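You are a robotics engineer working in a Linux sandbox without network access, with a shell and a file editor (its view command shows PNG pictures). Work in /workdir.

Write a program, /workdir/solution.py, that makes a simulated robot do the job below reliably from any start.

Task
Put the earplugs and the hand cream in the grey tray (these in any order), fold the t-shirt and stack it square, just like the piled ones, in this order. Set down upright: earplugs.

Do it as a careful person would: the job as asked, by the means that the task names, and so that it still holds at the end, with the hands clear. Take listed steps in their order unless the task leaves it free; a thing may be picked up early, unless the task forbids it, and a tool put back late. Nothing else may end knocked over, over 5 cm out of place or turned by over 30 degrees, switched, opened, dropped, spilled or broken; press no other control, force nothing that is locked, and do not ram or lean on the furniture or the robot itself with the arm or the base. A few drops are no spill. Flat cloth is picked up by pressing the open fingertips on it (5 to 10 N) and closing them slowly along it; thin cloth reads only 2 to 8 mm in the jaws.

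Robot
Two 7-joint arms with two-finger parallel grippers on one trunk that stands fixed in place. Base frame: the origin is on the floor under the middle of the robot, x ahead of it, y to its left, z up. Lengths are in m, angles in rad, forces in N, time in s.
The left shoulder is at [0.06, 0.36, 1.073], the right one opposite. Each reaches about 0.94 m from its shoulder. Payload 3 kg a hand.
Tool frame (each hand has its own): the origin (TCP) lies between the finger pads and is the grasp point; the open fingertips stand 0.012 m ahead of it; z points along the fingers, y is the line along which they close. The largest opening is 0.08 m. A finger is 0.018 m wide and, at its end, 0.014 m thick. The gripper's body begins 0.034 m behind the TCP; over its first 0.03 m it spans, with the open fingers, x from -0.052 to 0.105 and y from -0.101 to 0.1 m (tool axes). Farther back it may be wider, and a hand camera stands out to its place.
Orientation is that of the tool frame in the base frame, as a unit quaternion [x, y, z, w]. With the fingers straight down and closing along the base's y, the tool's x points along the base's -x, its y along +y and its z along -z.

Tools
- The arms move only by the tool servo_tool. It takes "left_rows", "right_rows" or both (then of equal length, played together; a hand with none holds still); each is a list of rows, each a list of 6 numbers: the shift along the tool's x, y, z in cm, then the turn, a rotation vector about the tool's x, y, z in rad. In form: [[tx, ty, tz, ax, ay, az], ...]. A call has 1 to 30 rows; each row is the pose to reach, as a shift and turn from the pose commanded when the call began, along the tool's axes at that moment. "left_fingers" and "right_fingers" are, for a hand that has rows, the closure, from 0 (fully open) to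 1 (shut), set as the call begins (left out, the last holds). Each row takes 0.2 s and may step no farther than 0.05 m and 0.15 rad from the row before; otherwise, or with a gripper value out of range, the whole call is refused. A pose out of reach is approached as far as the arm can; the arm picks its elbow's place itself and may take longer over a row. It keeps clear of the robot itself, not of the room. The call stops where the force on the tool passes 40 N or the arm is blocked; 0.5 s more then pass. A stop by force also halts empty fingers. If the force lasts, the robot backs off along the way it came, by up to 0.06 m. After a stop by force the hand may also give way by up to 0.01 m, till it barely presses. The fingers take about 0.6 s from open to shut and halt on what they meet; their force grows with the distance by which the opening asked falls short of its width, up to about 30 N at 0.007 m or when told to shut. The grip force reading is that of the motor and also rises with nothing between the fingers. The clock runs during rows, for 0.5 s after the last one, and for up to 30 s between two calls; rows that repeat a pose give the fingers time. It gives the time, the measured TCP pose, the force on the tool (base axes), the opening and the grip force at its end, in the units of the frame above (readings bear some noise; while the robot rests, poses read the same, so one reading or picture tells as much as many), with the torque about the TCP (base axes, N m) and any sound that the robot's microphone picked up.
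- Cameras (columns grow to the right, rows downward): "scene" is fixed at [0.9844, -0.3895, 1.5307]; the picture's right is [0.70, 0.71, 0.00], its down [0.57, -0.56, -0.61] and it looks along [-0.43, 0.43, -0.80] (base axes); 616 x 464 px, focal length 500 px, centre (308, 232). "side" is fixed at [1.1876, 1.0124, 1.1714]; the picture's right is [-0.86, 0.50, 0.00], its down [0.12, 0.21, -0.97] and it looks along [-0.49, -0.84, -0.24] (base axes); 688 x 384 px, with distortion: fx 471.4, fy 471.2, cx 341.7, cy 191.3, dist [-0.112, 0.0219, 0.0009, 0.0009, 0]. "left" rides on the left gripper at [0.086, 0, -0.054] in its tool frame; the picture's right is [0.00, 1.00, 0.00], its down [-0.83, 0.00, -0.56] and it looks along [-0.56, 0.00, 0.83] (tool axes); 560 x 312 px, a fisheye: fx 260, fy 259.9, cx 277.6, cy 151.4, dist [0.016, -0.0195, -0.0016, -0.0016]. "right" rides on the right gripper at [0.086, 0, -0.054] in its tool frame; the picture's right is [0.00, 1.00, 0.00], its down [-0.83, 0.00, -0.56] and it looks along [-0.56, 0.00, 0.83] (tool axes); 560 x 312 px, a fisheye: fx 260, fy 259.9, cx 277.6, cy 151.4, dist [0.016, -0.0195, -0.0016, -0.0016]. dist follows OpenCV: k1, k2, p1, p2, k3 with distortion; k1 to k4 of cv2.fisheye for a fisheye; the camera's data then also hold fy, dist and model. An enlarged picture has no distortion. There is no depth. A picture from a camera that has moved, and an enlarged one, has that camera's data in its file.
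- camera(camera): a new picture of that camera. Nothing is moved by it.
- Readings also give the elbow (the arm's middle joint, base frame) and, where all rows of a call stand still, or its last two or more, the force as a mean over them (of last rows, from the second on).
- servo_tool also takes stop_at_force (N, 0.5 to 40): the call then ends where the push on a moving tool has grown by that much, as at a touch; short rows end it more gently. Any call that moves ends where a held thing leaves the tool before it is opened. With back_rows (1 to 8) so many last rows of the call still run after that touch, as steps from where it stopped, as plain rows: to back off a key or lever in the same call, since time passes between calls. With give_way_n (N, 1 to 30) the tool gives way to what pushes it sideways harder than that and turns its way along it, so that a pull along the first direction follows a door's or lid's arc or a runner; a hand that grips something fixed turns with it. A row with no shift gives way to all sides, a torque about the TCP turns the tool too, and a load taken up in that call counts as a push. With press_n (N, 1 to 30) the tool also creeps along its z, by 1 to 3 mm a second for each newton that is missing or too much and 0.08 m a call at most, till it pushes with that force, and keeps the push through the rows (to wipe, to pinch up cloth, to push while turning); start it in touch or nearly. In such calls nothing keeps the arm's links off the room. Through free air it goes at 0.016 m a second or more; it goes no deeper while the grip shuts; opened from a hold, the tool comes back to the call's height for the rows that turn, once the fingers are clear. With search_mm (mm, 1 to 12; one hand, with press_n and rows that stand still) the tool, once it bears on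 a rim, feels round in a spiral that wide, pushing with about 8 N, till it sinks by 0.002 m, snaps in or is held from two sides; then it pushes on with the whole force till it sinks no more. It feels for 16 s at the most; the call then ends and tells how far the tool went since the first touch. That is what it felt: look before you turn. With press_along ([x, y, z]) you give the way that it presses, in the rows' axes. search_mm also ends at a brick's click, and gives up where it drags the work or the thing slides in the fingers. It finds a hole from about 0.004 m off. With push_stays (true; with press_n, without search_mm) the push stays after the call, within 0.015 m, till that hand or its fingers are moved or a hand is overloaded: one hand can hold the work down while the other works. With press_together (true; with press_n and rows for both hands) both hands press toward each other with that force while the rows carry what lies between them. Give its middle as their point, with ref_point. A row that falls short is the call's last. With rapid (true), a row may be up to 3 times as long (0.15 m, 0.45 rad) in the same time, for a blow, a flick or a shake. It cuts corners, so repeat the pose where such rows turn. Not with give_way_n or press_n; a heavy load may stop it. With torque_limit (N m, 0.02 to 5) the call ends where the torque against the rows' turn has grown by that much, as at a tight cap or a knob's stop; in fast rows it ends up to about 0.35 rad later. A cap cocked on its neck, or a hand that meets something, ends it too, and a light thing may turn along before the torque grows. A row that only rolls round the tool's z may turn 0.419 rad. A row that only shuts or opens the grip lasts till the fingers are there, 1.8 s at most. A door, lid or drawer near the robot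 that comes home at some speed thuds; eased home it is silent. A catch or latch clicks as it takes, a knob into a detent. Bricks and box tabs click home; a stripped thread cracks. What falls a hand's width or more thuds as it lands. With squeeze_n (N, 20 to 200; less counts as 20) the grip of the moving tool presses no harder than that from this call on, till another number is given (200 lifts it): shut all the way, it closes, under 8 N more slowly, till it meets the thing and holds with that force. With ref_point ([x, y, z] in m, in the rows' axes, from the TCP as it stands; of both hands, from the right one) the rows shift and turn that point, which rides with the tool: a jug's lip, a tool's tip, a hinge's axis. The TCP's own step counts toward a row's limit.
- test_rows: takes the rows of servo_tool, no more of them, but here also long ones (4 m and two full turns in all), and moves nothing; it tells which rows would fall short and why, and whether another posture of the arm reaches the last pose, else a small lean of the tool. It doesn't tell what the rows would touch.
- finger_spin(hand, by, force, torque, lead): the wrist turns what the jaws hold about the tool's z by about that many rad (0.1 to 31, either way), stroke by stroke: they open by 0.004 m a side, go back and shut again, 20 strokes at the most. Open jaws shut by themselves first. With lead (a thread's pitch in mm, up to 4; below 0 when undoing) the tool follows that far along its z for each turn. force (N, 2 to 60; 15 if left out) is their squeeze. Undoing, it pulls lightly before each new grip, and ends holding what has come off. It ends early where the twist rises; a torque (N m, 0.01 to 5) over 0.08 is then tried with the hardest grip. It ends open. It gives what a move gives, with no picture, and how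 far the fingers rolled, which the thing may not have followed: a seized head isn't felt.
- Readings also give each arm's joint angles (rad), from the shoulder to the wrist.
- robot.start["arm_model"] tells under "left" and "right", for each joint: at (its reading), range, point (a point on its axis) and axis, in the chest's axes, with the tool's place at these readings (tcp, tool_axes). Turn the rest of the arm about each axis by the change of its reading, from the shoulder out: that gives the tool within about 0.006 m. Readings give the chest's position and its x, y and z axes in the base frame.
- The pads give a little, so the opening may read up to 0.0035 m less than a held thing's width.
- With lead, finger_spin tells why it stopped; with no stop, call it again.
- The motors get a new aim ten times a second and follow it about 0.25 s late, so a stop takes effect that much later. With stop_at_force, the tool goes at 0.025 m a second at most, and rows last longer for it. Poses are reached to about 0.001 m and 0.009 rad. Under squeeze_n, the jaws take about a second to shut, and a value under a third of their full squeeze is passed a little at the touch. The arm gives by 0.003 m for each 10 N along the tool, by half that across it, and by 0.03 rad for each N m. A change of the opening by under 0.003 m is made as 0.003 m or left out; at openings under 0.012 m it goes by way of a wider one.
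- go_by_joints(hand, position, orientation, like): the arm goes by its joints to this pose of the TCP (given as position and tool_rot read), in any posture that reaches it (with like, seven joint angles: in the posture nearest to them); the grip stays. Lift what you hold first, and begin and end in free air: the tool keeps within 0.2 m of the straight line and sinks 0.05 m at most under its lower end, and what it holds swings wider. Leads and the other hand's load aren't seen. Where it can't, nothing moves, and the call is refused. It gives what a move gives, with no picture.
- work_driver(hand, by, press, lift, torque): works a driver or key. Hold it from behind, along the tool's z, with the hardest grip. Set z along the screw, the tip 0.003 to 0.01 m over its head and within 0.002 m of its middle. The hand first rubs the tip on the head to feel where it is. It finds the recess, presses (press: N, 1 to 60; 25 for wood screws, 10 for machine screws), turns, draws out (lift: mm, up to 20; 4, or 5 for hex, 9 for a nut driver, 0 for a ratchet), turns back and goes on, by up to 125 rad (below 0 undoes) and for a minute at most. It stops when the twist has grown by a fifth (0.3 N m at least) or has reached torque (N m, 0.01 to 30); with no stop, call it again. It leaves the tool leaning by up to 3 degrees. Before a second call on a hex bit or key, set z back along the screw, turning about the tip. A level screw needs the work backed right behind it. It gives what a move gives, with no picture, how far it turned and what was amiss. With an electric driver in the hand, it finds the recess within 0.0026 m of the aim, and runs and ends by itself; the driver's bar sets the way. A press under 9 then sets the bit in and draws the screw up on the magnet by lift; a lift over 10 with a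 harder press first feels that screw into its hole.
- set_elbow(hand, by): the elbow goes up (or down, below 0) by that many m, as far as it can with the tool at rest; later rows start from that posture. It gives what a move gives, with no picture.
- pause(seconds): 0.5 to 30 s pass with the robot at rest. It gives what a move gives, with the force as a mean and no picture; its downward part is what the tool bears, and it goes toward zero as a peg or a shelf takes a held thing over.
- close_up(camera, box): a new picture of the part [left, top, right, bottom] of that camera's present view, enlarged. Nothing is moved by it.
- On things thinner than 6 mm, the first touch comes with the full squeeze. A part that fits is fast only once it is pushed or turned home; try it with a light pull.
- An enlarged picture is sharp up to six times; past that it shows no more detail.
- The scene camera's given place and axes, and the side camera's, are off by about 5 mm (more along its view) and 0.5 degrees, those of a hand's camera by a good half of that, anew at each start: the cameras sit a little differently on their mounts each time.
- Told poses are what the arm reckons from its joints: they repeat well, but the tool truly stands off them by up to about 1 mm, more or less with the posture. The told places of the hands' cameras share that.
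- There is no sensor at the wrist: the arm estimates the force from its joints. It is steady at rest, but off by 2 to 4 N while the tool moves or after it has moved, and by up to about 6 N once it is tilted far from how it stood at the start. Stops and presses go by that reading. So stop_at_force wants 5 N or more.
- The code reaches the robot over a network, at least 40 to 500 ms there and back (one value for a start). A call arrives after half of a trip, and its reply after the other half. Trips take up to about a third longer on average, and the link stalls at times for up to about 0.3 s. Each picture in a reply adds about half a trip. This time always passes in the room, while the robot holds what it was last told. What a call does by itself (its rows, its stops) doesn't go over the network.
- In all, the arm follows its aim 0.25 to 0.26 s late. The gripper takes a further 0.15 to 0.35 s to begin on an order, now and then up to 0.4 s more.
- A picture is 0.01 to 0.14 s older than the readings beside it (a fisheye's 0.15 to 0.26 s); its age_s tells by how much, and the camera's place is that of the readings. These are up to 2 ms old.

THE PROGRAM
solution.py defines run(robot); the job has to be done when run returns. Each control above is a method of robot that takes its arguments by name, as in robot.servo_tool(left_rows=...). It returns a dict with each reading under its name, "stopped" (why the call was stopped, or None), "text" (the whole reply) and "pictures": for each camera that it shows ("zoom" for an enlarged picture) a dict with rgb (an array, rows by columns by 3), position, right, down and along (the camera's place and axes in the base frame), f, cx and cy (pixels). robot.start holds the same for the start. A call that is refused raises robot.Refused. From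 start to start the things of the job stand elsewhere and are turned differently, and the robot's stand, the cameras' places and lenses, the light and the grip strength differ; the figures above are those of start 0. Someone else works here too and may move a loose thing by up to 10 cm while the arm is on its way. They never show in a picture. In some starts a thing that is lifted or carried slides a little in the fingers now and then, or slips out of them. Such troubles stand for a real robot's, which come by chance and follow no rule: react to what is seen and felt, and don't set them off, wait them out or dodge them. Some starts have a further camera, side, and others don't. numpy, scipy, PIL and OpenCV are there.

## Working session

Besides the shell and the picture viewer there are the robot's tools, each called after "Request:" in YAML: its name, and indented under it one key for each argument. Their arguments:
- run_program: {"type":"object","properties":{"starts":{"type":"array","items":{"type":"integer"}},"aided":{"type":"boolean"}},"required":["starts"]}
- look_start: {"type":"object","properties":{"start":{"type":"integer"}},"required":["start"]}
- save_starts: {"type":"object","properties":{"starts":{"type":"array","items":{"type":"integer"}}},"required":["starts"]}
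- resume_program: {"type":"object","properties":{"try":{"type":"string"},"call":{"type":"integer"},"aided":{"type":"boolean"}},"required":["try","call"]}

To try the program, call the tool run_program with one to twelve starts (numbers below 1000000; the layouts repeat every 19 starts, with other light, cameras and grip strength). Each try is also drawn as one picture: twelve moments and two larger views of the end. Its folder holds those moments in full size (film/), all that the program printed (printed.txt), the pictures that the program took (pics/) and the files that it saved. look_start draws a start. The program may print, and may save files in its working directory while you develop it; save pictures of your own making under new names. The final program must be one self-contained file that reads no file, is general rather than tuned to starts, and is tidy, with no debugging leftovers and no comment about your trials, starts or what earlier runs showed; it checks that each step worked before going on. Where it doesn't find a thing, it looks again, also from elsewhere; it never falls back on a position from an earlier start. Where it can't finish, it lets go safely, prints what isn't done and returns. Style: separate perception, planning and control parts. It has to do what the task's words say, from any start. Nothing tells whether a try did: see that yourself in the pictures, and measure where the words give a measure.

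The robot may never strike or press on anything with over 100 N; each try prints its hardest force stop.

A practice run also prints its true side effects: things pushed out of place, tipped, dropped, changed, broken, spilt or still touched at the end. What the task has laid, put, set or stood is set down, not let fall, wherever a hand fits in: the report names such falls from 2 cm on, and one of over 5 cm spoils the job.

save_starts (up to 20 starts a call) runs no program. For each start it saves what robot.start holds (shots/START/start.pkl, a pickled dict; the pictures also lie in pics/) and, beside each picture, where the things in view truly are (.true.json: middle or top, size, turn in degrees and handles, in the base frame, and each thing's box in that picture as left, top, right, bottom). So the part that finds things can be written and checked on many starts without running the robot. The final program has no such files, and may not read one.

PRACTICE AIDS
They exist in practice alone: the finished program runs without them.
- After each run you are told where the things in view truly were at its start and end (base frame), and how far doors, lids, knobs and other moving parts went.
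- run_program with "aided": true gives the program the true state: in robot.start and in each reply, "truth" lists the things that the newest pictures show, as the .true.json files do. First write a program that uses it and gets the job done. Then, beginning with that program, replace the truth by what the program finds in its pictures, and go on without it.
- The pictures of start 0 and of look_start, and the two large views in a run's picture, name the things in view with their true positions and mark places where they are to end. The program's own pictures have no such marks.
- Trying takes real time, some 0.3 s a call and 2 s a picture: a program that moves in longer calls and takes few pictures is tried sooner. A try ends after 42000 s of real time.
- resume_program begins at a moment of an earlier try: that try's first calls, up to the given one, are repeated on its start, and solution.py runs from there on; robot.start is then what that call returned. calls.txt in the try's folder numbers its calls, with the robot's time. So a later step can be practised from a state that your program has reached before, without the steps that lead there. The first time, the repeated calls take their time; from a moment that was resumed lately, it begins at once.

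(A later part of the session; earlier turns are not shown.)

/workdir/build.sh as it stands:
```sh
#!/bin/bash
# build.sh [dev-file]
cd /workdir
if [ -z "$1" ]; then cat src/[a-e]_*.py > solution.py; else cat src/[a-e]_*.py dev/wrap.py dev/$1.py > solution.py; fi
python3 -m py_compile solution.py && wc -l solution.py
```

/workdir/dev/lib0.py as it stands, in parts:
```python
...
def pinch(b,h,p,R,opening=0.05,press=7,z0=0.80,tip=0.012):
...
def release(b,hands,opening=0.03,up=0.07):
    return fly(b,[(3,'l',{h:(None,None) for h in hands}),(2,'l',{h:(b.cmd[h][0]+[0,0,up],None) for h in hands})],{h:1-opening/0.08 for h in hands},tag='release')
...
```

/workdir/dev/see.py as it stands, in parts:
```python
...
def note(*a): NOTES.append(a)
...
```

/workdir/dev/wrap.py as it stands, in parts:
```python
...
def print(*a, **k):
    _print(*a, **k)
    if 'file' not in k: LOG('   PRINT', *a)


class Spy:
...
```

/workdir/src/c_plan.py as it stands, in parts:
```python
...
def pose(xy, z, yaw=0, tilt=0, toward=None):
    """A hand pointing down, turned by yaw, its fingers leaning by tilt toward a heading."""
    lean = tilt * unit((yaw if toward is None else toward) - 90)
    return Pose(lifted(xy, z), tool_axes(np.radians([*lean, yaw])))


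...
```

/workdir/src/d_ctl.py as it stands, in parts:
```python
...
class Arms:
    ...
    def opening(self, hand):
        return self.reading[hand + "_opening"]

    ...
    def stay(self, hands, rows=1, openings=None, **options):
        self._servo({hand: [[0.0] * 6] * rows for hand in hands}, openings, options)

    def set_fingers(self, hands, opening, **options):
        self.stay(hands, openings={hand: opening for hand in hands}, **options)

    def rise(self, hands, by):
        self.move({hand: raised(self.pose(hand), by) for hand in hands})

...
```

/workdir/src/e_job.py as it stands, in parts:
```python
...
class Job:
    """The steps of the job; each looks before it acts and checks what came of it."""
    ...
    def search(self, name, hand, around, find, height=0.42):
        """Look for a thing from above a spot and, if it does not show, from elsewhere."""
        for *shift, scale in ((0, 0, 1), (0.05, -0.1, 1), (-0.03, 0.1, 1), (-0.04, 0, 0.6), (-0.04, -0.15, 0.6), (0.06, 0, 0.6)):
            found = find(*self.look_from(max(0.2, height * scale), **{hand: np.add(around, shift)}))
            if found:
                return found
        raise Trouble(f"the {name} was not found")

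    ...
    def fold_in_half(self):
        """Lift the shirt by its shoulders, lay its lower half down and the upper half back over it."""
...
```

View /workdir/v/m.png

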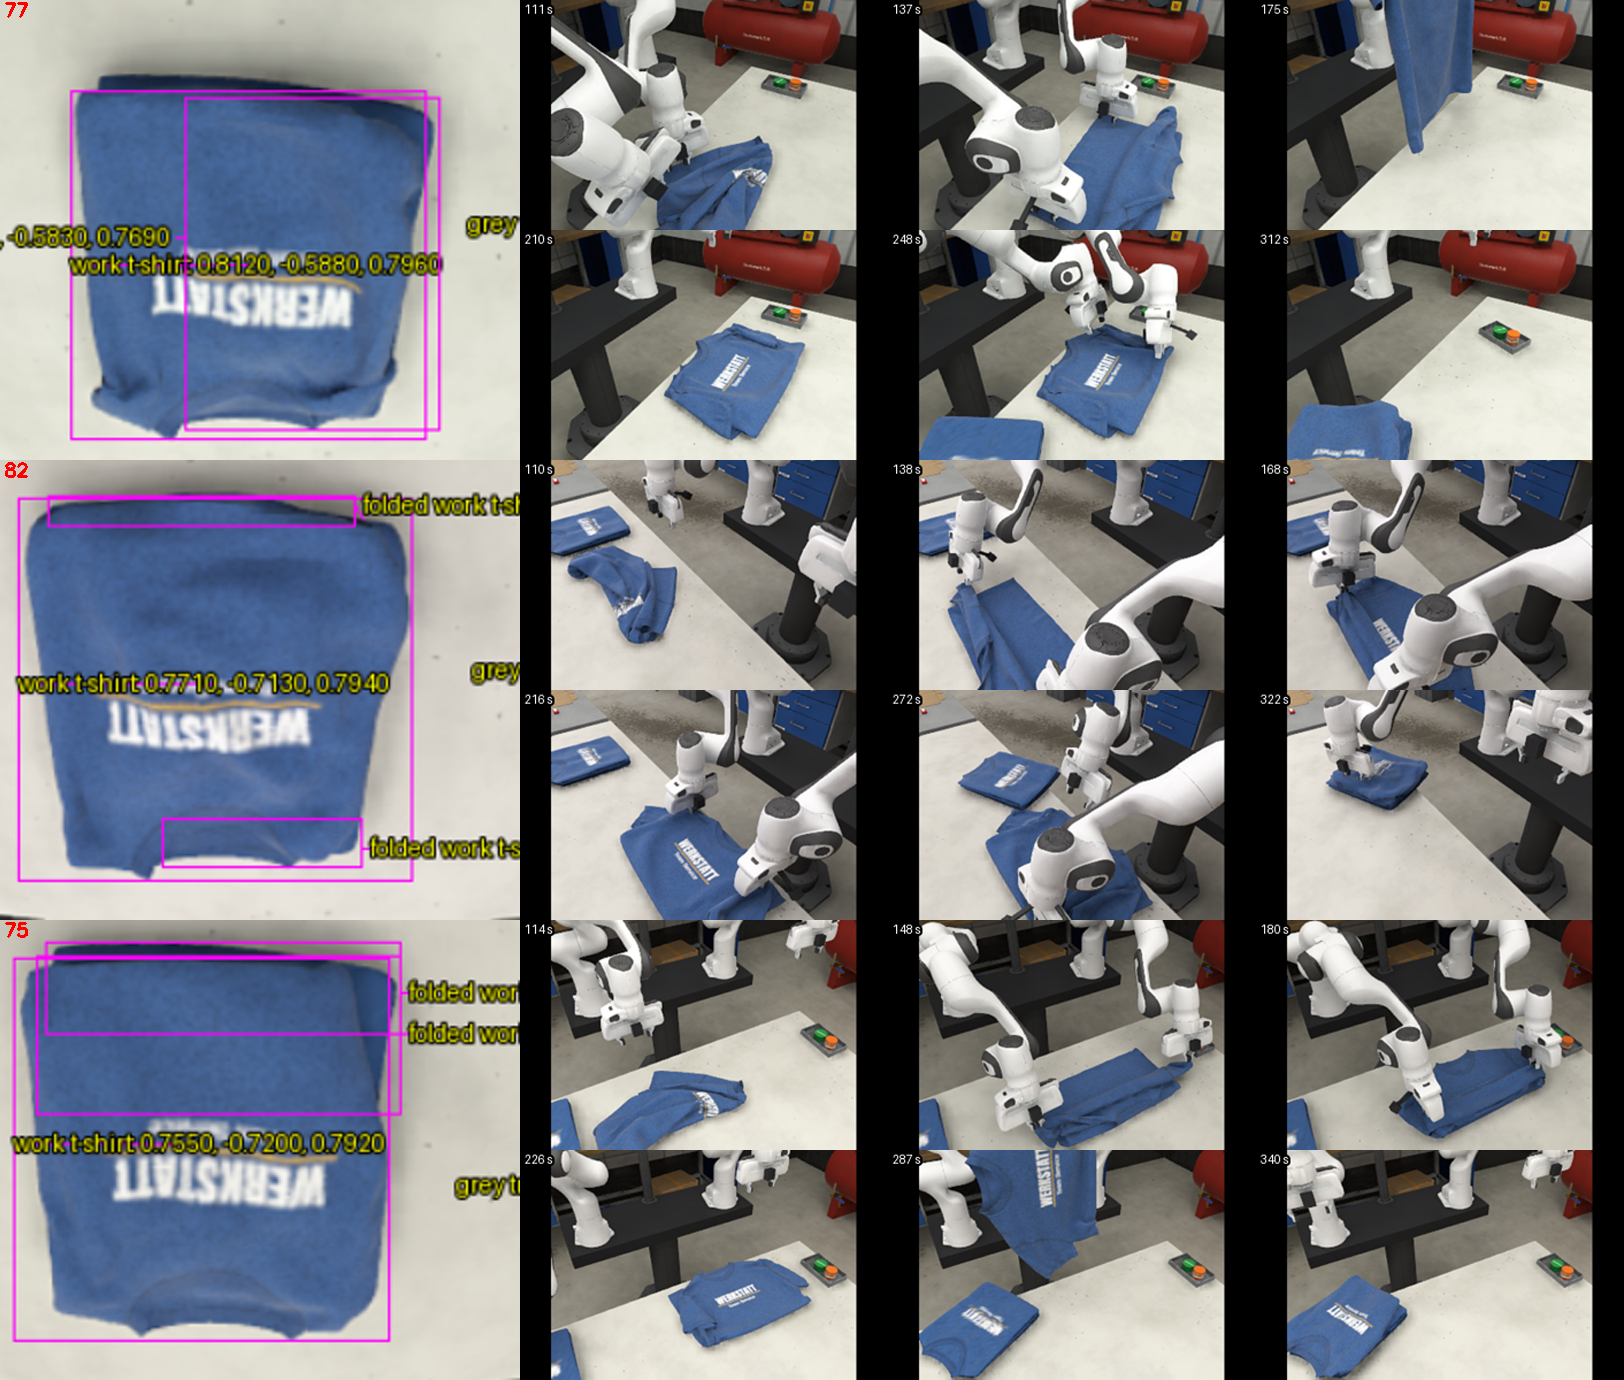

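```bash
cd /workdir && cat > dev/cor.py <<'E'
#!/usr/bin/env python3
# cor.py RUN : true corners (pile frame, cm) after laying, plus the halved state
import sys,re,glob,numpy as np
for run in sys.argv[1:]:
  A=[]
  for d in sorted(glob.glob(f'/workdir/runs/{run}_start*'),key=lambda d:int(d.split('start')[-1])):
    T=open(d+'/log.txt').read(); L=T.split('\n'); seen=None; row=None
    for i,l in enumerate(L):
        m=re.match(r'      T hem (\S+) (\S+) cuff (\S+) (\S+) neck (\S+) top (\S+) C (.*)',l)
        if m and eval(m[5])[1]<-0.3 and 0.79<float(m[6])<0.87 and eval(m[5])[2]>0.775:
            for k in L[max(0,i-4):i+5]:
                p=re.match(r'      T folded work t-shirt (\S+) (\S+)',k)
                if p and eval(p[1])[2]>0.76: seen=(np.array(eval(p[1]))[:2],np.radians(float(p[2])+90))
            if not seen: continue
            c,a=seen; R=np.array([[np.cos(a),np.sin(a)],[-np.sin(a),np.cos(a)]]); f=lambda t:R@(np.array(eval(t))[:2]-c)*100
            C=np.array([f(t) for t in m[7].split()]); C=[C[np.argmax(C@w)] for w in ([1,1],[1,-1],[-1,1],[-1,-1])]
            row=np.r_[np.ravel(C),f(m[5]),100*(float(m[6])-0.779)]
    if row is None: continue
    h=re.search(r'STATE fold_in_half.*?T hem (\S+) (\S+) cuff \S+ \S+ neck (\S+)',T,re.S); lg=re.search(r'# half .*?Place\(centre=array\(\[.*?Place\(centre=array\(\[([^,]*),',T)
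    v=re.search(r'# variant (.*)',T); A.append(row)
    fm=lambda r:'LT %5.1f,%5.1f RT %5.1f,%5.1f LB %5.1f,%5.1f RB %5.1f,%5.1f neck %4.1f,%+.1f h %.1f'%tuple(r)
    print(d.split('start')[-1],fm(row),'| hem',','.join(re.findall(r'# hem (0\.\d{1,3})',T)),'w %.0f'%(100*(eval(h[2])[1]-eval(h[1])[1])),'p-n %.1f'%(100*(float(lg[1])-eval(h[3])[0])),'|',v[1] if v else '')
  print('av',fm(np.mean(A,0))); print('sd',fm(np.std(A,0)))
E
python3 dev/cor.py 044 046; echo; for d in runs/0{39,44,46}_start*; do echo -n "${d#*start}: "; grep -h "pinch<pinch<spread\|^\[[0-9]*\] spread<\|set_fingers<pinch<pinch" $d/log.txt | sed -n '1,12p' | grep "spread<[a-z_<]* \(1[5-9]\|2[0-9]\) " | grep -o "F[-0-9,]* o[0-9.]* g[0-9]*" | tr '\n' ' '; echo; done
```

```text
60 LT  15.6, 13.4 RT  14.2,-15.8 LB -18.0, 12.0 RB -18.0,-12.4 neck 16.9,-0.6 h 4.3 | hem 0.594 w 47 p-n 10.8 | 0 0.045 0.05
61 LT  15.3, 12.3 RT  12.0,-15.4 LB -19.3, 10.8 RB -18.9,-13.3 neck 15.6,-0.8 h 4.0 | hem 0.52,0.584 w 48 p-n 13.7 | 1 0.057 0.05
62 LT  15.5, 12.6 RT  12.8,-17.1 LB -15.5, 11.9 RB -18.1,-12.8 neck 16.1,-1.9 h 5.5 | hem 0.594 w 48 p-n 17.8 | 2 0.045 0.066
64 LT  17.0, 12.5 RT  12.4,-15.4 LB -13.7, 12.6 RB -18.3,-12.5 neck 16.9,-1.6 h 5.9 | hem 0.562 w 47 p-n 15.3 | 0 0.045 0.05
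65 LT  12.4,  8.7 RT  11.8,-14.1 LB -22.3, 11.3 RB -18.4,-12.5 neck 12.2,+0.7 h 6.9 | hem 0.52,0.564 w 43 p-n 14.5 | 1 0.057 0.05
66 LT  14.3, 10.5 RT  13.2,-17.1 LB -16.7, 11.4 RB -18.3,-13.1 neck 14.3,-2.0 h 4.7 | hem 0.598,0.52,0.548 w 42 p-n 14.7 | 2 0.045 0.066
67 LT  15.4, 13.2 RT  11.1,-16.9 LB -17.6, 10.4 RB -18.5,-12.8 neck 15.0,-2.5 h 4.6 | hem 0.582 w 48 p-n 11.5 | 3 0.057 0.066
68 LT  14.8, 12.6 RT  14.2,-14.2 LB -18.2, 10.8 RB -18.1,-13.0 neck 15.5,-1.2 h 5.0 | hem 0.52,0.576 w 48 p-n 18.1 | 0 0.045 0.05
69 LT  14.9, 13.5 RT  13.2,-14.6 LB -18.8, 11.8 RB -18.3,-12.0 neck 15.6,-0.1 h 4.7 | hem 0.604,0.568 w 47 p-n 11.6 | 1 0.057 0.05
70 LT  15.5, 12.7 RT  12.5,-17.6 LB -18.5, 11.8 RB -18.5,-12.4 neck 15.7,-2.6 h 4.2 | hem 0.592 w 45 p-n 18.1 | 2 0.045 0.066
71 LT  16.3, 12.1 RT  11.8,-16.3 LB -14.3, 13.9 RB -19.0,-12.3 neck 16.6,-2.8 h 5.2 | hem 0.578 w 46 p-n 14.0 | 3 0.057 0.066
av LT  15.2, 12.2 RT  12.6,-15.9 LB -17.5, 11.7 RB -18.4,-12.6 neck 15.5,-1.4 h 5.0
sd LT   1.1,  1.4 RT   1.0,  1.2 LB   2.3,  0.9 RB   0.3,  0.4 neck  1.3,+1.1 h 0.8
72 LT  15.9, 13.4 RT  14.2,-15.1 LB -18.0,  9.2 RB -17.0,-13.3 neck 16.2,+0.1 h 4.8 | hem 0.584 w 47 p-n 16.1 | 0 12
73 LT  13.2, 12.9 RT  13.8,-14.4 LB -18.1, 11.3 RB -18.5,-14.2 neck 14.4,-0.1 h 5.1 | hem 0.576 w 48 p-n 16.6 | 1 20
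75 LT  16.2, 12.4 RT  14.4,-15.7 LB -17.4,  9.4 RB -17.8,-12.9 neck 16.6,+0.2 h 3.9 | hem 0.576 w 43 p-n 18.4 | 3 20
76 LT  13.3, 14.0 RT  12.3,-15.0 LB -19.1, 11.2 RB -18.4,-13.0 neck 14.5,-0.5 h 4.8 | hem 0.594 w 47 p-n 13.1 | 0 12
77 LT  11.7, 12.3 RT  11.9,-15.4 LB -15.0, 11.8 RB -18.8,-13.3 neck 13.2,-0.1 h 6.4 | hem 0.518,0.564 w 43 p-n 15.1 | 1 20
78 LT  15.8, 12.1 RT  13.3,-14.9 LB -19.8,  9.0 RB -17.8,-11.9 neck 15.7,+0.5 h 5.0 | hem 0.598,0.522,0.578 w 45 p-n 18.4 | 2 12
79 LT  15.6, 14.2 RT  13.9,-13.3 LB -18.2, 10.7 RB -17.2,-12.0 neck 16.4,-0.4 h 5.4 | hem 0.598,0.59 w 47 p-n 12.2 | 3 20
80 LT  14.7, 13.5 RT  12.9,-15.1 LB -17.0, 11.9 RB -17.4,-13.0 neck 15.7,-0.6 h 5.0 | hem 0.57 w 47 p-n 17.4 | 0 12
81 LT  14.8, 13.0 RT  12.9,-14.6 LB -15.5, 11.9 RB -18.0,-13.1 neck 15.4,-0.4 h 5.0 | hem 0.554 w 48 p-n 15.8 | 1 20
82 LT  12.1, 10.7 RT  13.5,-14.5 LB -17.9, 12.9 RB -18.8,-12.1 neck 12.8,+0.3 h 4.7 | hem 0.522,0.55 w 45 p-n 14.8 | 2 12
83 LT  14.2, 12.9 RT  14.3,-14.4 LB -18.3,  8.5 RB -18.3,-13.6 neck 15.6,-0.0 h 4.5 | hem 0.58 w 48 p-n 18.7 | 3 20
av LT  14.3, 12.9 RT  13.4,-14.8 LB -17.7, 10.7 RB -18.0,-13.0 neck 15.1,-0.1 h 5.0
sd LT   1.5,  0.9 RT   0.8,  0.6 LB   1.3,  1.4 RB   0.6,  0.7 neck  1.2,+0.3 h 0.6

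48: F2,-5,-1 o3.4 g39 F1,6,-1 o3.4 g39 F1,1,0 o3.2 g39 F1,-0,-0 o3.4 g39 
49: F0,-1,-2 o3.8 g9 F-4,3,-2 o3.8 g12 F-0,3,1 o3.2 g7 F-2,-0,-0 o3.8 g11 
50: F-1,-8,-2 o4.1 g21 F5,2,1 o2.6 g21 F0,-1,-2 o4.1 g20 F1,-1,-1 o2.6 g20 
51: F-1,-5,1 o3.1 g7 F1,2,-2 o3.6 g22 F-2,-2,0 o2.8 g6 F1,-1,-1 o3.6 g22 
52: F-1,-4,-3 o3.5 g9 F-0,4,0 o4.3 g9 F-1,0,0 o3.0 g8 F-0,0,1 o4.2 g9 
53: F1,-6,-5 o3.3 g6 F4,-1,2 o3.7 g28 F-0,-2,-1 o3.0 g4 F3,-2,2 o3.7 g27 
54: F0,-5,-0 o3.8 g31 F1,1,0 o3.6 g31 F-0,1,-0 o3.6 g31 F1,-1,1 o3.5 g31 
55: F-1,-5,-2 o3.6 g38 F1,7,-1 o4.2 g10 F-0,-1,-1 o3.4 g39 F1,1,-2 o4.0 g9 
56: F2,-4,-1 o3.6 g10 F3,2,2 o3.4 g39 F-1,0,0 o3.1 g8 F1,0,-1 o3.4 g39 
57: F1,-1,-0 o3.5 g41 F1,5,0 o4.4 g11 F2,2,-0 o3.3 g41 F-1,2,1 o4.2 g10 
58: F-1,-1,-2 o3.2 g6 F-1,4,-4 o3.8 g36 F-2,1,-1 o2.8 g6 F0,-1,-2 o3.8 g36 
59: F2,-3,1 o2.6 g32 F-0,6,-0 o4.1 g32 F1,1,0 o2.2 g32 F-1,2,1 o4.1 g32 
60: F0,-7,-1 o3.8 g33 F6,7,0 o3.5 g33 F1,1,1 o3.8 g34 F1,1,0 o3.5 g32 
61: F0,-6,0 o4.2 g26 F2,6,-0 o3.8 g27 F0,1,-2 o3.8 g27 F-0,1,-0 o3.8 g27 
62: F1,-7,1 o3.7 g24 F1,6,-1 o4.3 g24 F-0,-2,-0 o3.1 g24 F1,2,0 o4.0 g24 
63: F0,-6,-1 o3.3 g40 F1,5,-1 o3.5 g40 F2,-0,0 o3.1 g40 F1,1,0 o3.5 g40 
64: F-2,-1,0 o3.5 g14 F-1,4,-2 o4.4 g13 F-2,4,0 o3.3 g13 F-0,-1,0 o4.4 g12 
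65: F2,-4,0 o3.7 g10 F0,0,-2 o3.2 g32 F-2,1,-1 o3.0 g8 F1,-2,-4 o3.2 g32 
66: F1,-6,1 o4.0 g26 F-2,4,-4 o3.5 g26 F0,0,0 o3.7 g26 F-2,1,-2 o3.2 g26 
67: F-1,-5,-1 o4.3 g21 F-2,6,-2 o4.3 g21 F0,1,-0 o3.9 g21 F-1,-1,0 o3.9 g21 
68: F1,-2,-0 o4.0 g34 F-1,6,-2 o3.4 g34 F-2,2,-0 o3.4 g34 F-0,-0,-0 o3.4 g34 
69: F2,-6,-2 o3.6 g43 F-0,7,-2 o4.6 g11 F2,0,-1 o3.2 g43 F-1,-1,-1 o4.0 g9 
70: F-0,-6,-1 o3.8 g37 F-1,5,0 o2.9 g37 F-2,-1,-0 o3.4 g37 F-0,-1,1 o2.9 g37 
71: F2,-4,-3 o4.0 g35 F1,6,-3 o4.0 g34 F-1,2,-1 o3.6 g35 F0,1,-2 o3.9 g35 
72: F4,-5,-1 o3.5 g24 F1,4,2 o4.0 g24 F2,-0,-1 o3.3 g24 F2,1,2 o4.0 g24 
73: F0,-8,-2 o4.0 g8 F2,5,2 o3.2 g34 F0,-2,0 o3.2 g5 F-1,-2,1 o3.2 g34 
74: F1,0,1 o0.0 g0 F-2,-0,-2 o3.8 g29 
75: F0,-2,-3 o4.7 g14 F1,3,-1 o4.3 g11 F1,2,-2 o3.1 g43 F2,0,-1 o4.3 g10 
76: F0,-5,-4 o4.3 g25 F-1,4,-2 o3.8 g25 F0,-0,-2 o3.8 g25 F0,-0,-0 o3.6 g25 
77: F0,-4,-2 o3.6 g9 F-1,5,1 o4.3 g11 F-0,-0,1 o2.9 g7 F-0,-0,1 o4.3 g11 
78: F0,-6,1 o4.2 g33 F-2,5,0 o3.6 g33 F1,-1,3 o3.6 g33 F-0,-0,0 o3.6 g32 
79: F-1,-6,-2 o3.4 g32 F-1,5,1 o3.4 g32 F0,-1,-2 o3.4 g32 F-3,-0,0 o3.4 g32 
80: F-0,-2,-1 o3.2 g6 F1,4,4 o4.2 g12 F0,1,-0 o2.9 g4 F-0,-0,2 o3.8 g12 
81: F2,-3,-0 o3.1 g5 F0,1,1 o3.1 g35 F0,0,-2 o2.9 g4 F-1,-2,0 o2.9 g35 
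82: F-1,-6,-0 o3.9 g31 F-1,1,-2 o3.9 g31 F-0,-1,1 o3.3 g31 F-0,-3,0 o3.9 g31 
83: F0,-4,-2 o3.5 g34 F2,5,-2 o3.2 g34 F-0,0,0 o3.2 g34 F-1,-2,-1 o3.2 g35 
```

```bash
cd /workdir && cat > dev/r_grip.py <<'E'
import os as _os
def dev(robot):
    spy = Spy(robot); job = Job(spy); arms = job.arms
    s = int(_os.getcwd().split('start')[-1])
    t = [t for t in robot.start['truth'] if 'neck' in t][0]
    c = np.array(t['own_corners'][2][:2]); H = ['right']
    f = lambda: f"o{arms.opening('right')*1000:.1f} g{arms.reading['right_grip_force']:.0f}"
    for k, d in enumerate([(0.035, 0.0), (0.06, -0.04), (0.1, -0.07), (0.07, 0.01), (0.12, -0.02)]):
        arms.pinch({'right': pose(c + d, 0.74, 0)}, thickness=0.008); o = [f()]
        arms.stay(H, 2); o.append('stay ' + f())
        if s % 2: arms.rise(H, 0.01); o.append('rise ' + f())
        arms.set_fingers(H, 0); o.append('again ' + f())
        arms.set_fingers(H, 0, squeeze_n=120); o.append('sq120 ' + f())
        arms.set_fingers(H, 0, squeeze_n=200); o.append('sq200 ' + f())
        note('GRIP', *o)
        arms.release(H, 0.04, (0, 0, 0.04))
E
./build.sh r_grip
```

```text
1397 solution.py
```

Request:
run_program:
  starts: [74,81,75,60]
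  aided: true

```text
start 74: the program ran to its end; ended at 79 s after 47 calls; force stops 0; side effects: none; picture: runs/047_start74/film.png
truly, at the start (base frame, m): earplugs middle [0.635, 0.217, 0.763], turned -117.0 degrees; grey tray top [0.752, 0.375, 0.744], turned -68.0 degrees; hand cream middle [0.735, 0.216, 0.755], turned 11.0 degrees; work t-shirt middle [0.79, -0.141, 0.757], its own corners (two of the hem, then the upper outer ends) [[0.758, -0.288, 0.742], [0.78, -0.282, 0.741], [0.596, -0.081, 0.741], [0.687, -0.174, 0.746]], the middle of its top edge [0.854, 0.112, 0.746], 32% lying open; grey tray middle [0.752, 0.375, 0.752], turned -68.0 degrees
truly, at the end (base frame, m): earplugs middle [0.635, 0.217, 0.763], turned -117.0 degrees; grey tray top [0.752, 0.375, 0.744], turned -68.0 degrees; hand cream middle [0.735, 0.216, 0.755], turned 11.0 degrees; work t-shirt middle [0.785, -0.141, 0.756], its own corners (two of the hem, then the upper outer ends) [[0.757, -0.284, 0.742], [0.78, -0.28, 0.741], [0.595, -0.091, 0.745], [0.68, -0.168, 0.745]], the middle of its top edge [0.836, 0.115, 0.746], 32% lying open; grey tray middle [0.752, 0.375, 0.752], turned -68.0 degrees

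start 81: the program ran to its end; ended at 73 s after 52 calls; force stops 0; side effects: none; picture: runs/047_start81/film.png
truly, at the start (base frame, m): earplugs middle [0.615, 0.191, 0.763], turned -97.0 degrees; grey tray top [0.741, 0.364, 0.744], turned -64.0 degrees; hand cream middle [0.7, 0.216, 0.755], turned -97.0 degrees; work t-shirt middle [0.79, -0.141, 0.757], its own corners (two of the hem, then the upper outer ends) [[0.758, -0.288, 0.742], [0.78, -0.282, 0.741], [0.596, -0.081, 0.741], [0.687, -0.174, 0.746]], the middle of its top edge [0.854, 0.112, 0.746], 32% lying open
truly, at the end (base frame, m): earplugs middle [0.615, 0.191, 0.763], turned -97.0 degrees; grey tray top [0.741, 0.364, 0.744], turned -64.0 degrees; hand cream middle [0.7, 0.216, 0.755], turned -97.0 degrees; work t-shirt middle [0.784, -0.14, 0.756], its own corners (two of the hem, then the upper outer ends) [[0.757, -0.283, 0.742], [0.78, -0.279, 0.741], [0.597, -0.093, 0.754], [0.677, -0.165, 0.745]], the middle of its top edge [0.832, 0.116, 0.747], 32% lying open

start 75: the program ran to its end; ended at 74 s after 51 calls; force stops 0; side effects: none; picture: runs/047_start75/film.png
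truly, at the start (base frame, m): earplugs middle [0.61, 0.075, 0.763], turned -83.0 degrees; grey tray top [0.771, 0.18, 0.744], turned -99.0 degrees; hand cream middle [0.618, -0.027, 0.755], turned 0.0 degrees; work t-shirt middle [0.79, -0.291, 0.757], its own corners (two of the hem, then the upper outer ends) [[0.758, -0.438, 0.742], [0.78, -0.432, 0.741], [0.596, -0.231, 0.741], [0.687, -0.324, 0.746]], the middle of its top edge [0.854, -0.038, 0.746], 32% lying open; grey tray middle [0.771, 0.18, 0.752], turned -99.0 degrees
truly, at the end (base frame, m): earplugs middle [0.61, 0.075, 0.763], turned -83.0 degrees; grey tray top [0.771, 0.18, 0.744], turned -99.0 degrees; hand cream middle [0.618, -0.027, 0.755], turned 0.0 degrees; work t-shirt middle [0.784, -0.293, 0.756], its own corners (two of the hem, then the upper outer ends) [[0.757, -0.435, 0.742], [0.78, -0.43, 0.741], [0.597, -0.242, 0.756], [0.681, -0.326, 0.742]], the middle of its top edge [0.831, -0.036, 0.747], 32% lying open; grey tray middle [0.771, 0.18, 0.752], turned -99.0 degrees

start 60: the program ran to its end; ended at 87 s after 47 calls; force stops 0; side effects: none; picture: runs/047_start60/film.png
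truly, at the start (base frame, m): earplugs middle [0.603, -0.047, 0.763], turned -114.0 degrees; grey tray top [0.799, 0.187, 0.744], turned -117.0 degrees; hand cream middle [0.71, 0.01, 0.755], turned 18.0 degrees; work t-shirt middle [0.79, -0.291, 0.757], its own corners (two of the hem, then the upper outer ends) [[0.758, -0.438, 0.742], [0.78, -0.432, 0.741], [0.596, -0.231, 0.741], [0.687, -0.324, 0.746]], the middle of its top edge [0.854, -0.038, 0.746], 32% lying open; grey tray middle [0.799, 0.187, 0.752], turned -117.0 degrees
truly, at the end (base frame, m): earplugs middle [0.603, -0.047, 0.763], turned -114.0 degrees; grey tray top [0.799, 0.187, 0.744], turned -117.0 degrees; hand cream middle [0.71, 0.01, 0.755], turned 18.0 degrees; work t-shirt middle [0.785, -0.292, 0.756], its own corners (two of the hem, then the upper outer ends) [[0.757, -0.435, 0.742], [0.78, -0.43, 0.741], [0.595, -0.243, 0.745], [0.68, -0.322, 0.745]], the middle of its top edge [0.835, -0.035, 0.747], 32% lying open; grey tray middle [0.799, 0.187, 0.752], turned -117.0 degrees
```

```bash
cd /workdir; ls runs | tail -4; grep -h "GRIP\|Trouble" $(ls -d runs/* | tail -4 | sed 's/$/\/log.txt/')
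```

```text
047_start60
047_start74
047_start75
047_start81
   # GRIP o3.8 g7 stay o3.8 g7 again o3.8 g6 sq120 o3.8 g7 sq200 o3.8 g7
   # GRIP o3.8 g10 stay o3.8 g10 again o3.8 g11 sq120 o3.8 g10 sq200 o3.8 g10
   # GRIP o2.4 g5 stay o2.4 g5 again o2.4 g5 sq120 o2.4 g5 sq200 o2.4 g5
   # GRIP o3.8 g33 stay o3.8 g33 again o3.8 g33 sq120 o3.8 g33 sq200 o3.8 g33
   # GRIP o1.4 g2 stay o1.4 g2 again o1.4 g3 sq120 o1.4 g2 sq200 o1.4 g3
   # GRIP o3.6 g10 stay o3.6 g10 again o3.6 g10 sq120 o3.6 g10 sq200 o3.6 g10
   # GRIP o4.1 g9 stay o4.1 g8 again o4.1 g9 sq120 o4.1 g9 sq200 o4.1 g9
   # GRIP o3.2 g3 stay o3.2 g3 again o3.2 g3 sq120 o3.2 g3 sq200 o3.2 g3
   # GRIP o4.6 g8 stay o4.6 g8 again o4.6 g8 sq120 o4.6 g8 sq200 o4.6 g8
   # GRIP o3.8 g7 stay o3.8 g7 again o3.8 g7 sq120 o3.8 g7 sq200 o3.8 g6
   # GRIP o3.4 g10 stay o3.4 g10 rise o3.4 g10 again o3.4 g9 sq120 o3.4 g10 sq200 o3.4 g10
   # GRIP o3.4 g43 stay o3.4 g43 rise o3.4 g43 again o3.4 g43 sq120 o3.4 g43 sq200 o3.4 g43
   # GRIP o1.9 g43 stay o1.9 g43 rise o1.9 g43 again o1.9 g43 sq120 o1.9 g43 sq200 o1.9 g43
   # GRIP o3.7 g11 stay o3.7 g11 rise o3.7 g11 again o3.7 g12 sq120 o3.7 g11 sq200 o3.7 g11
   # GRIP o2.5 g6 stay o2.5 g6 rise o2.2 g5 again o2.2 g4 sq120 o2.2 g5 sq200 o2.2 g4
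   # GRIP o3.1 g35 stay o3.1 g35 rise o3.1 g35 again o3.1 g35 sq120 o3.1 g35 sq200 o3.1 g35
   # GRIP o4.1 g8 stay o4.1 g8 rise o4.1 g8 again o4.1 g8 sq120 o4.1 g8 sq200 o4.1 g8
   # GRIP o1.9 g35 stay o1.9 g35 rise o1.9 g35 again o1.9 g35 sq120 o1.9 g34 sq200 o1.9 g35
   # GRIP o3.1 g36 stay o3.1 g36 rise o3.1 g35 again o3.1 g35 sq120 o3.1 g35 sq200 o3.1 g35
   # GRIP o3.8 g6 stay o3.8 g6 rise o1.4 g35 again o1.4 g35 sq120 o1.4 g35 sq200 o1.4 g36
```

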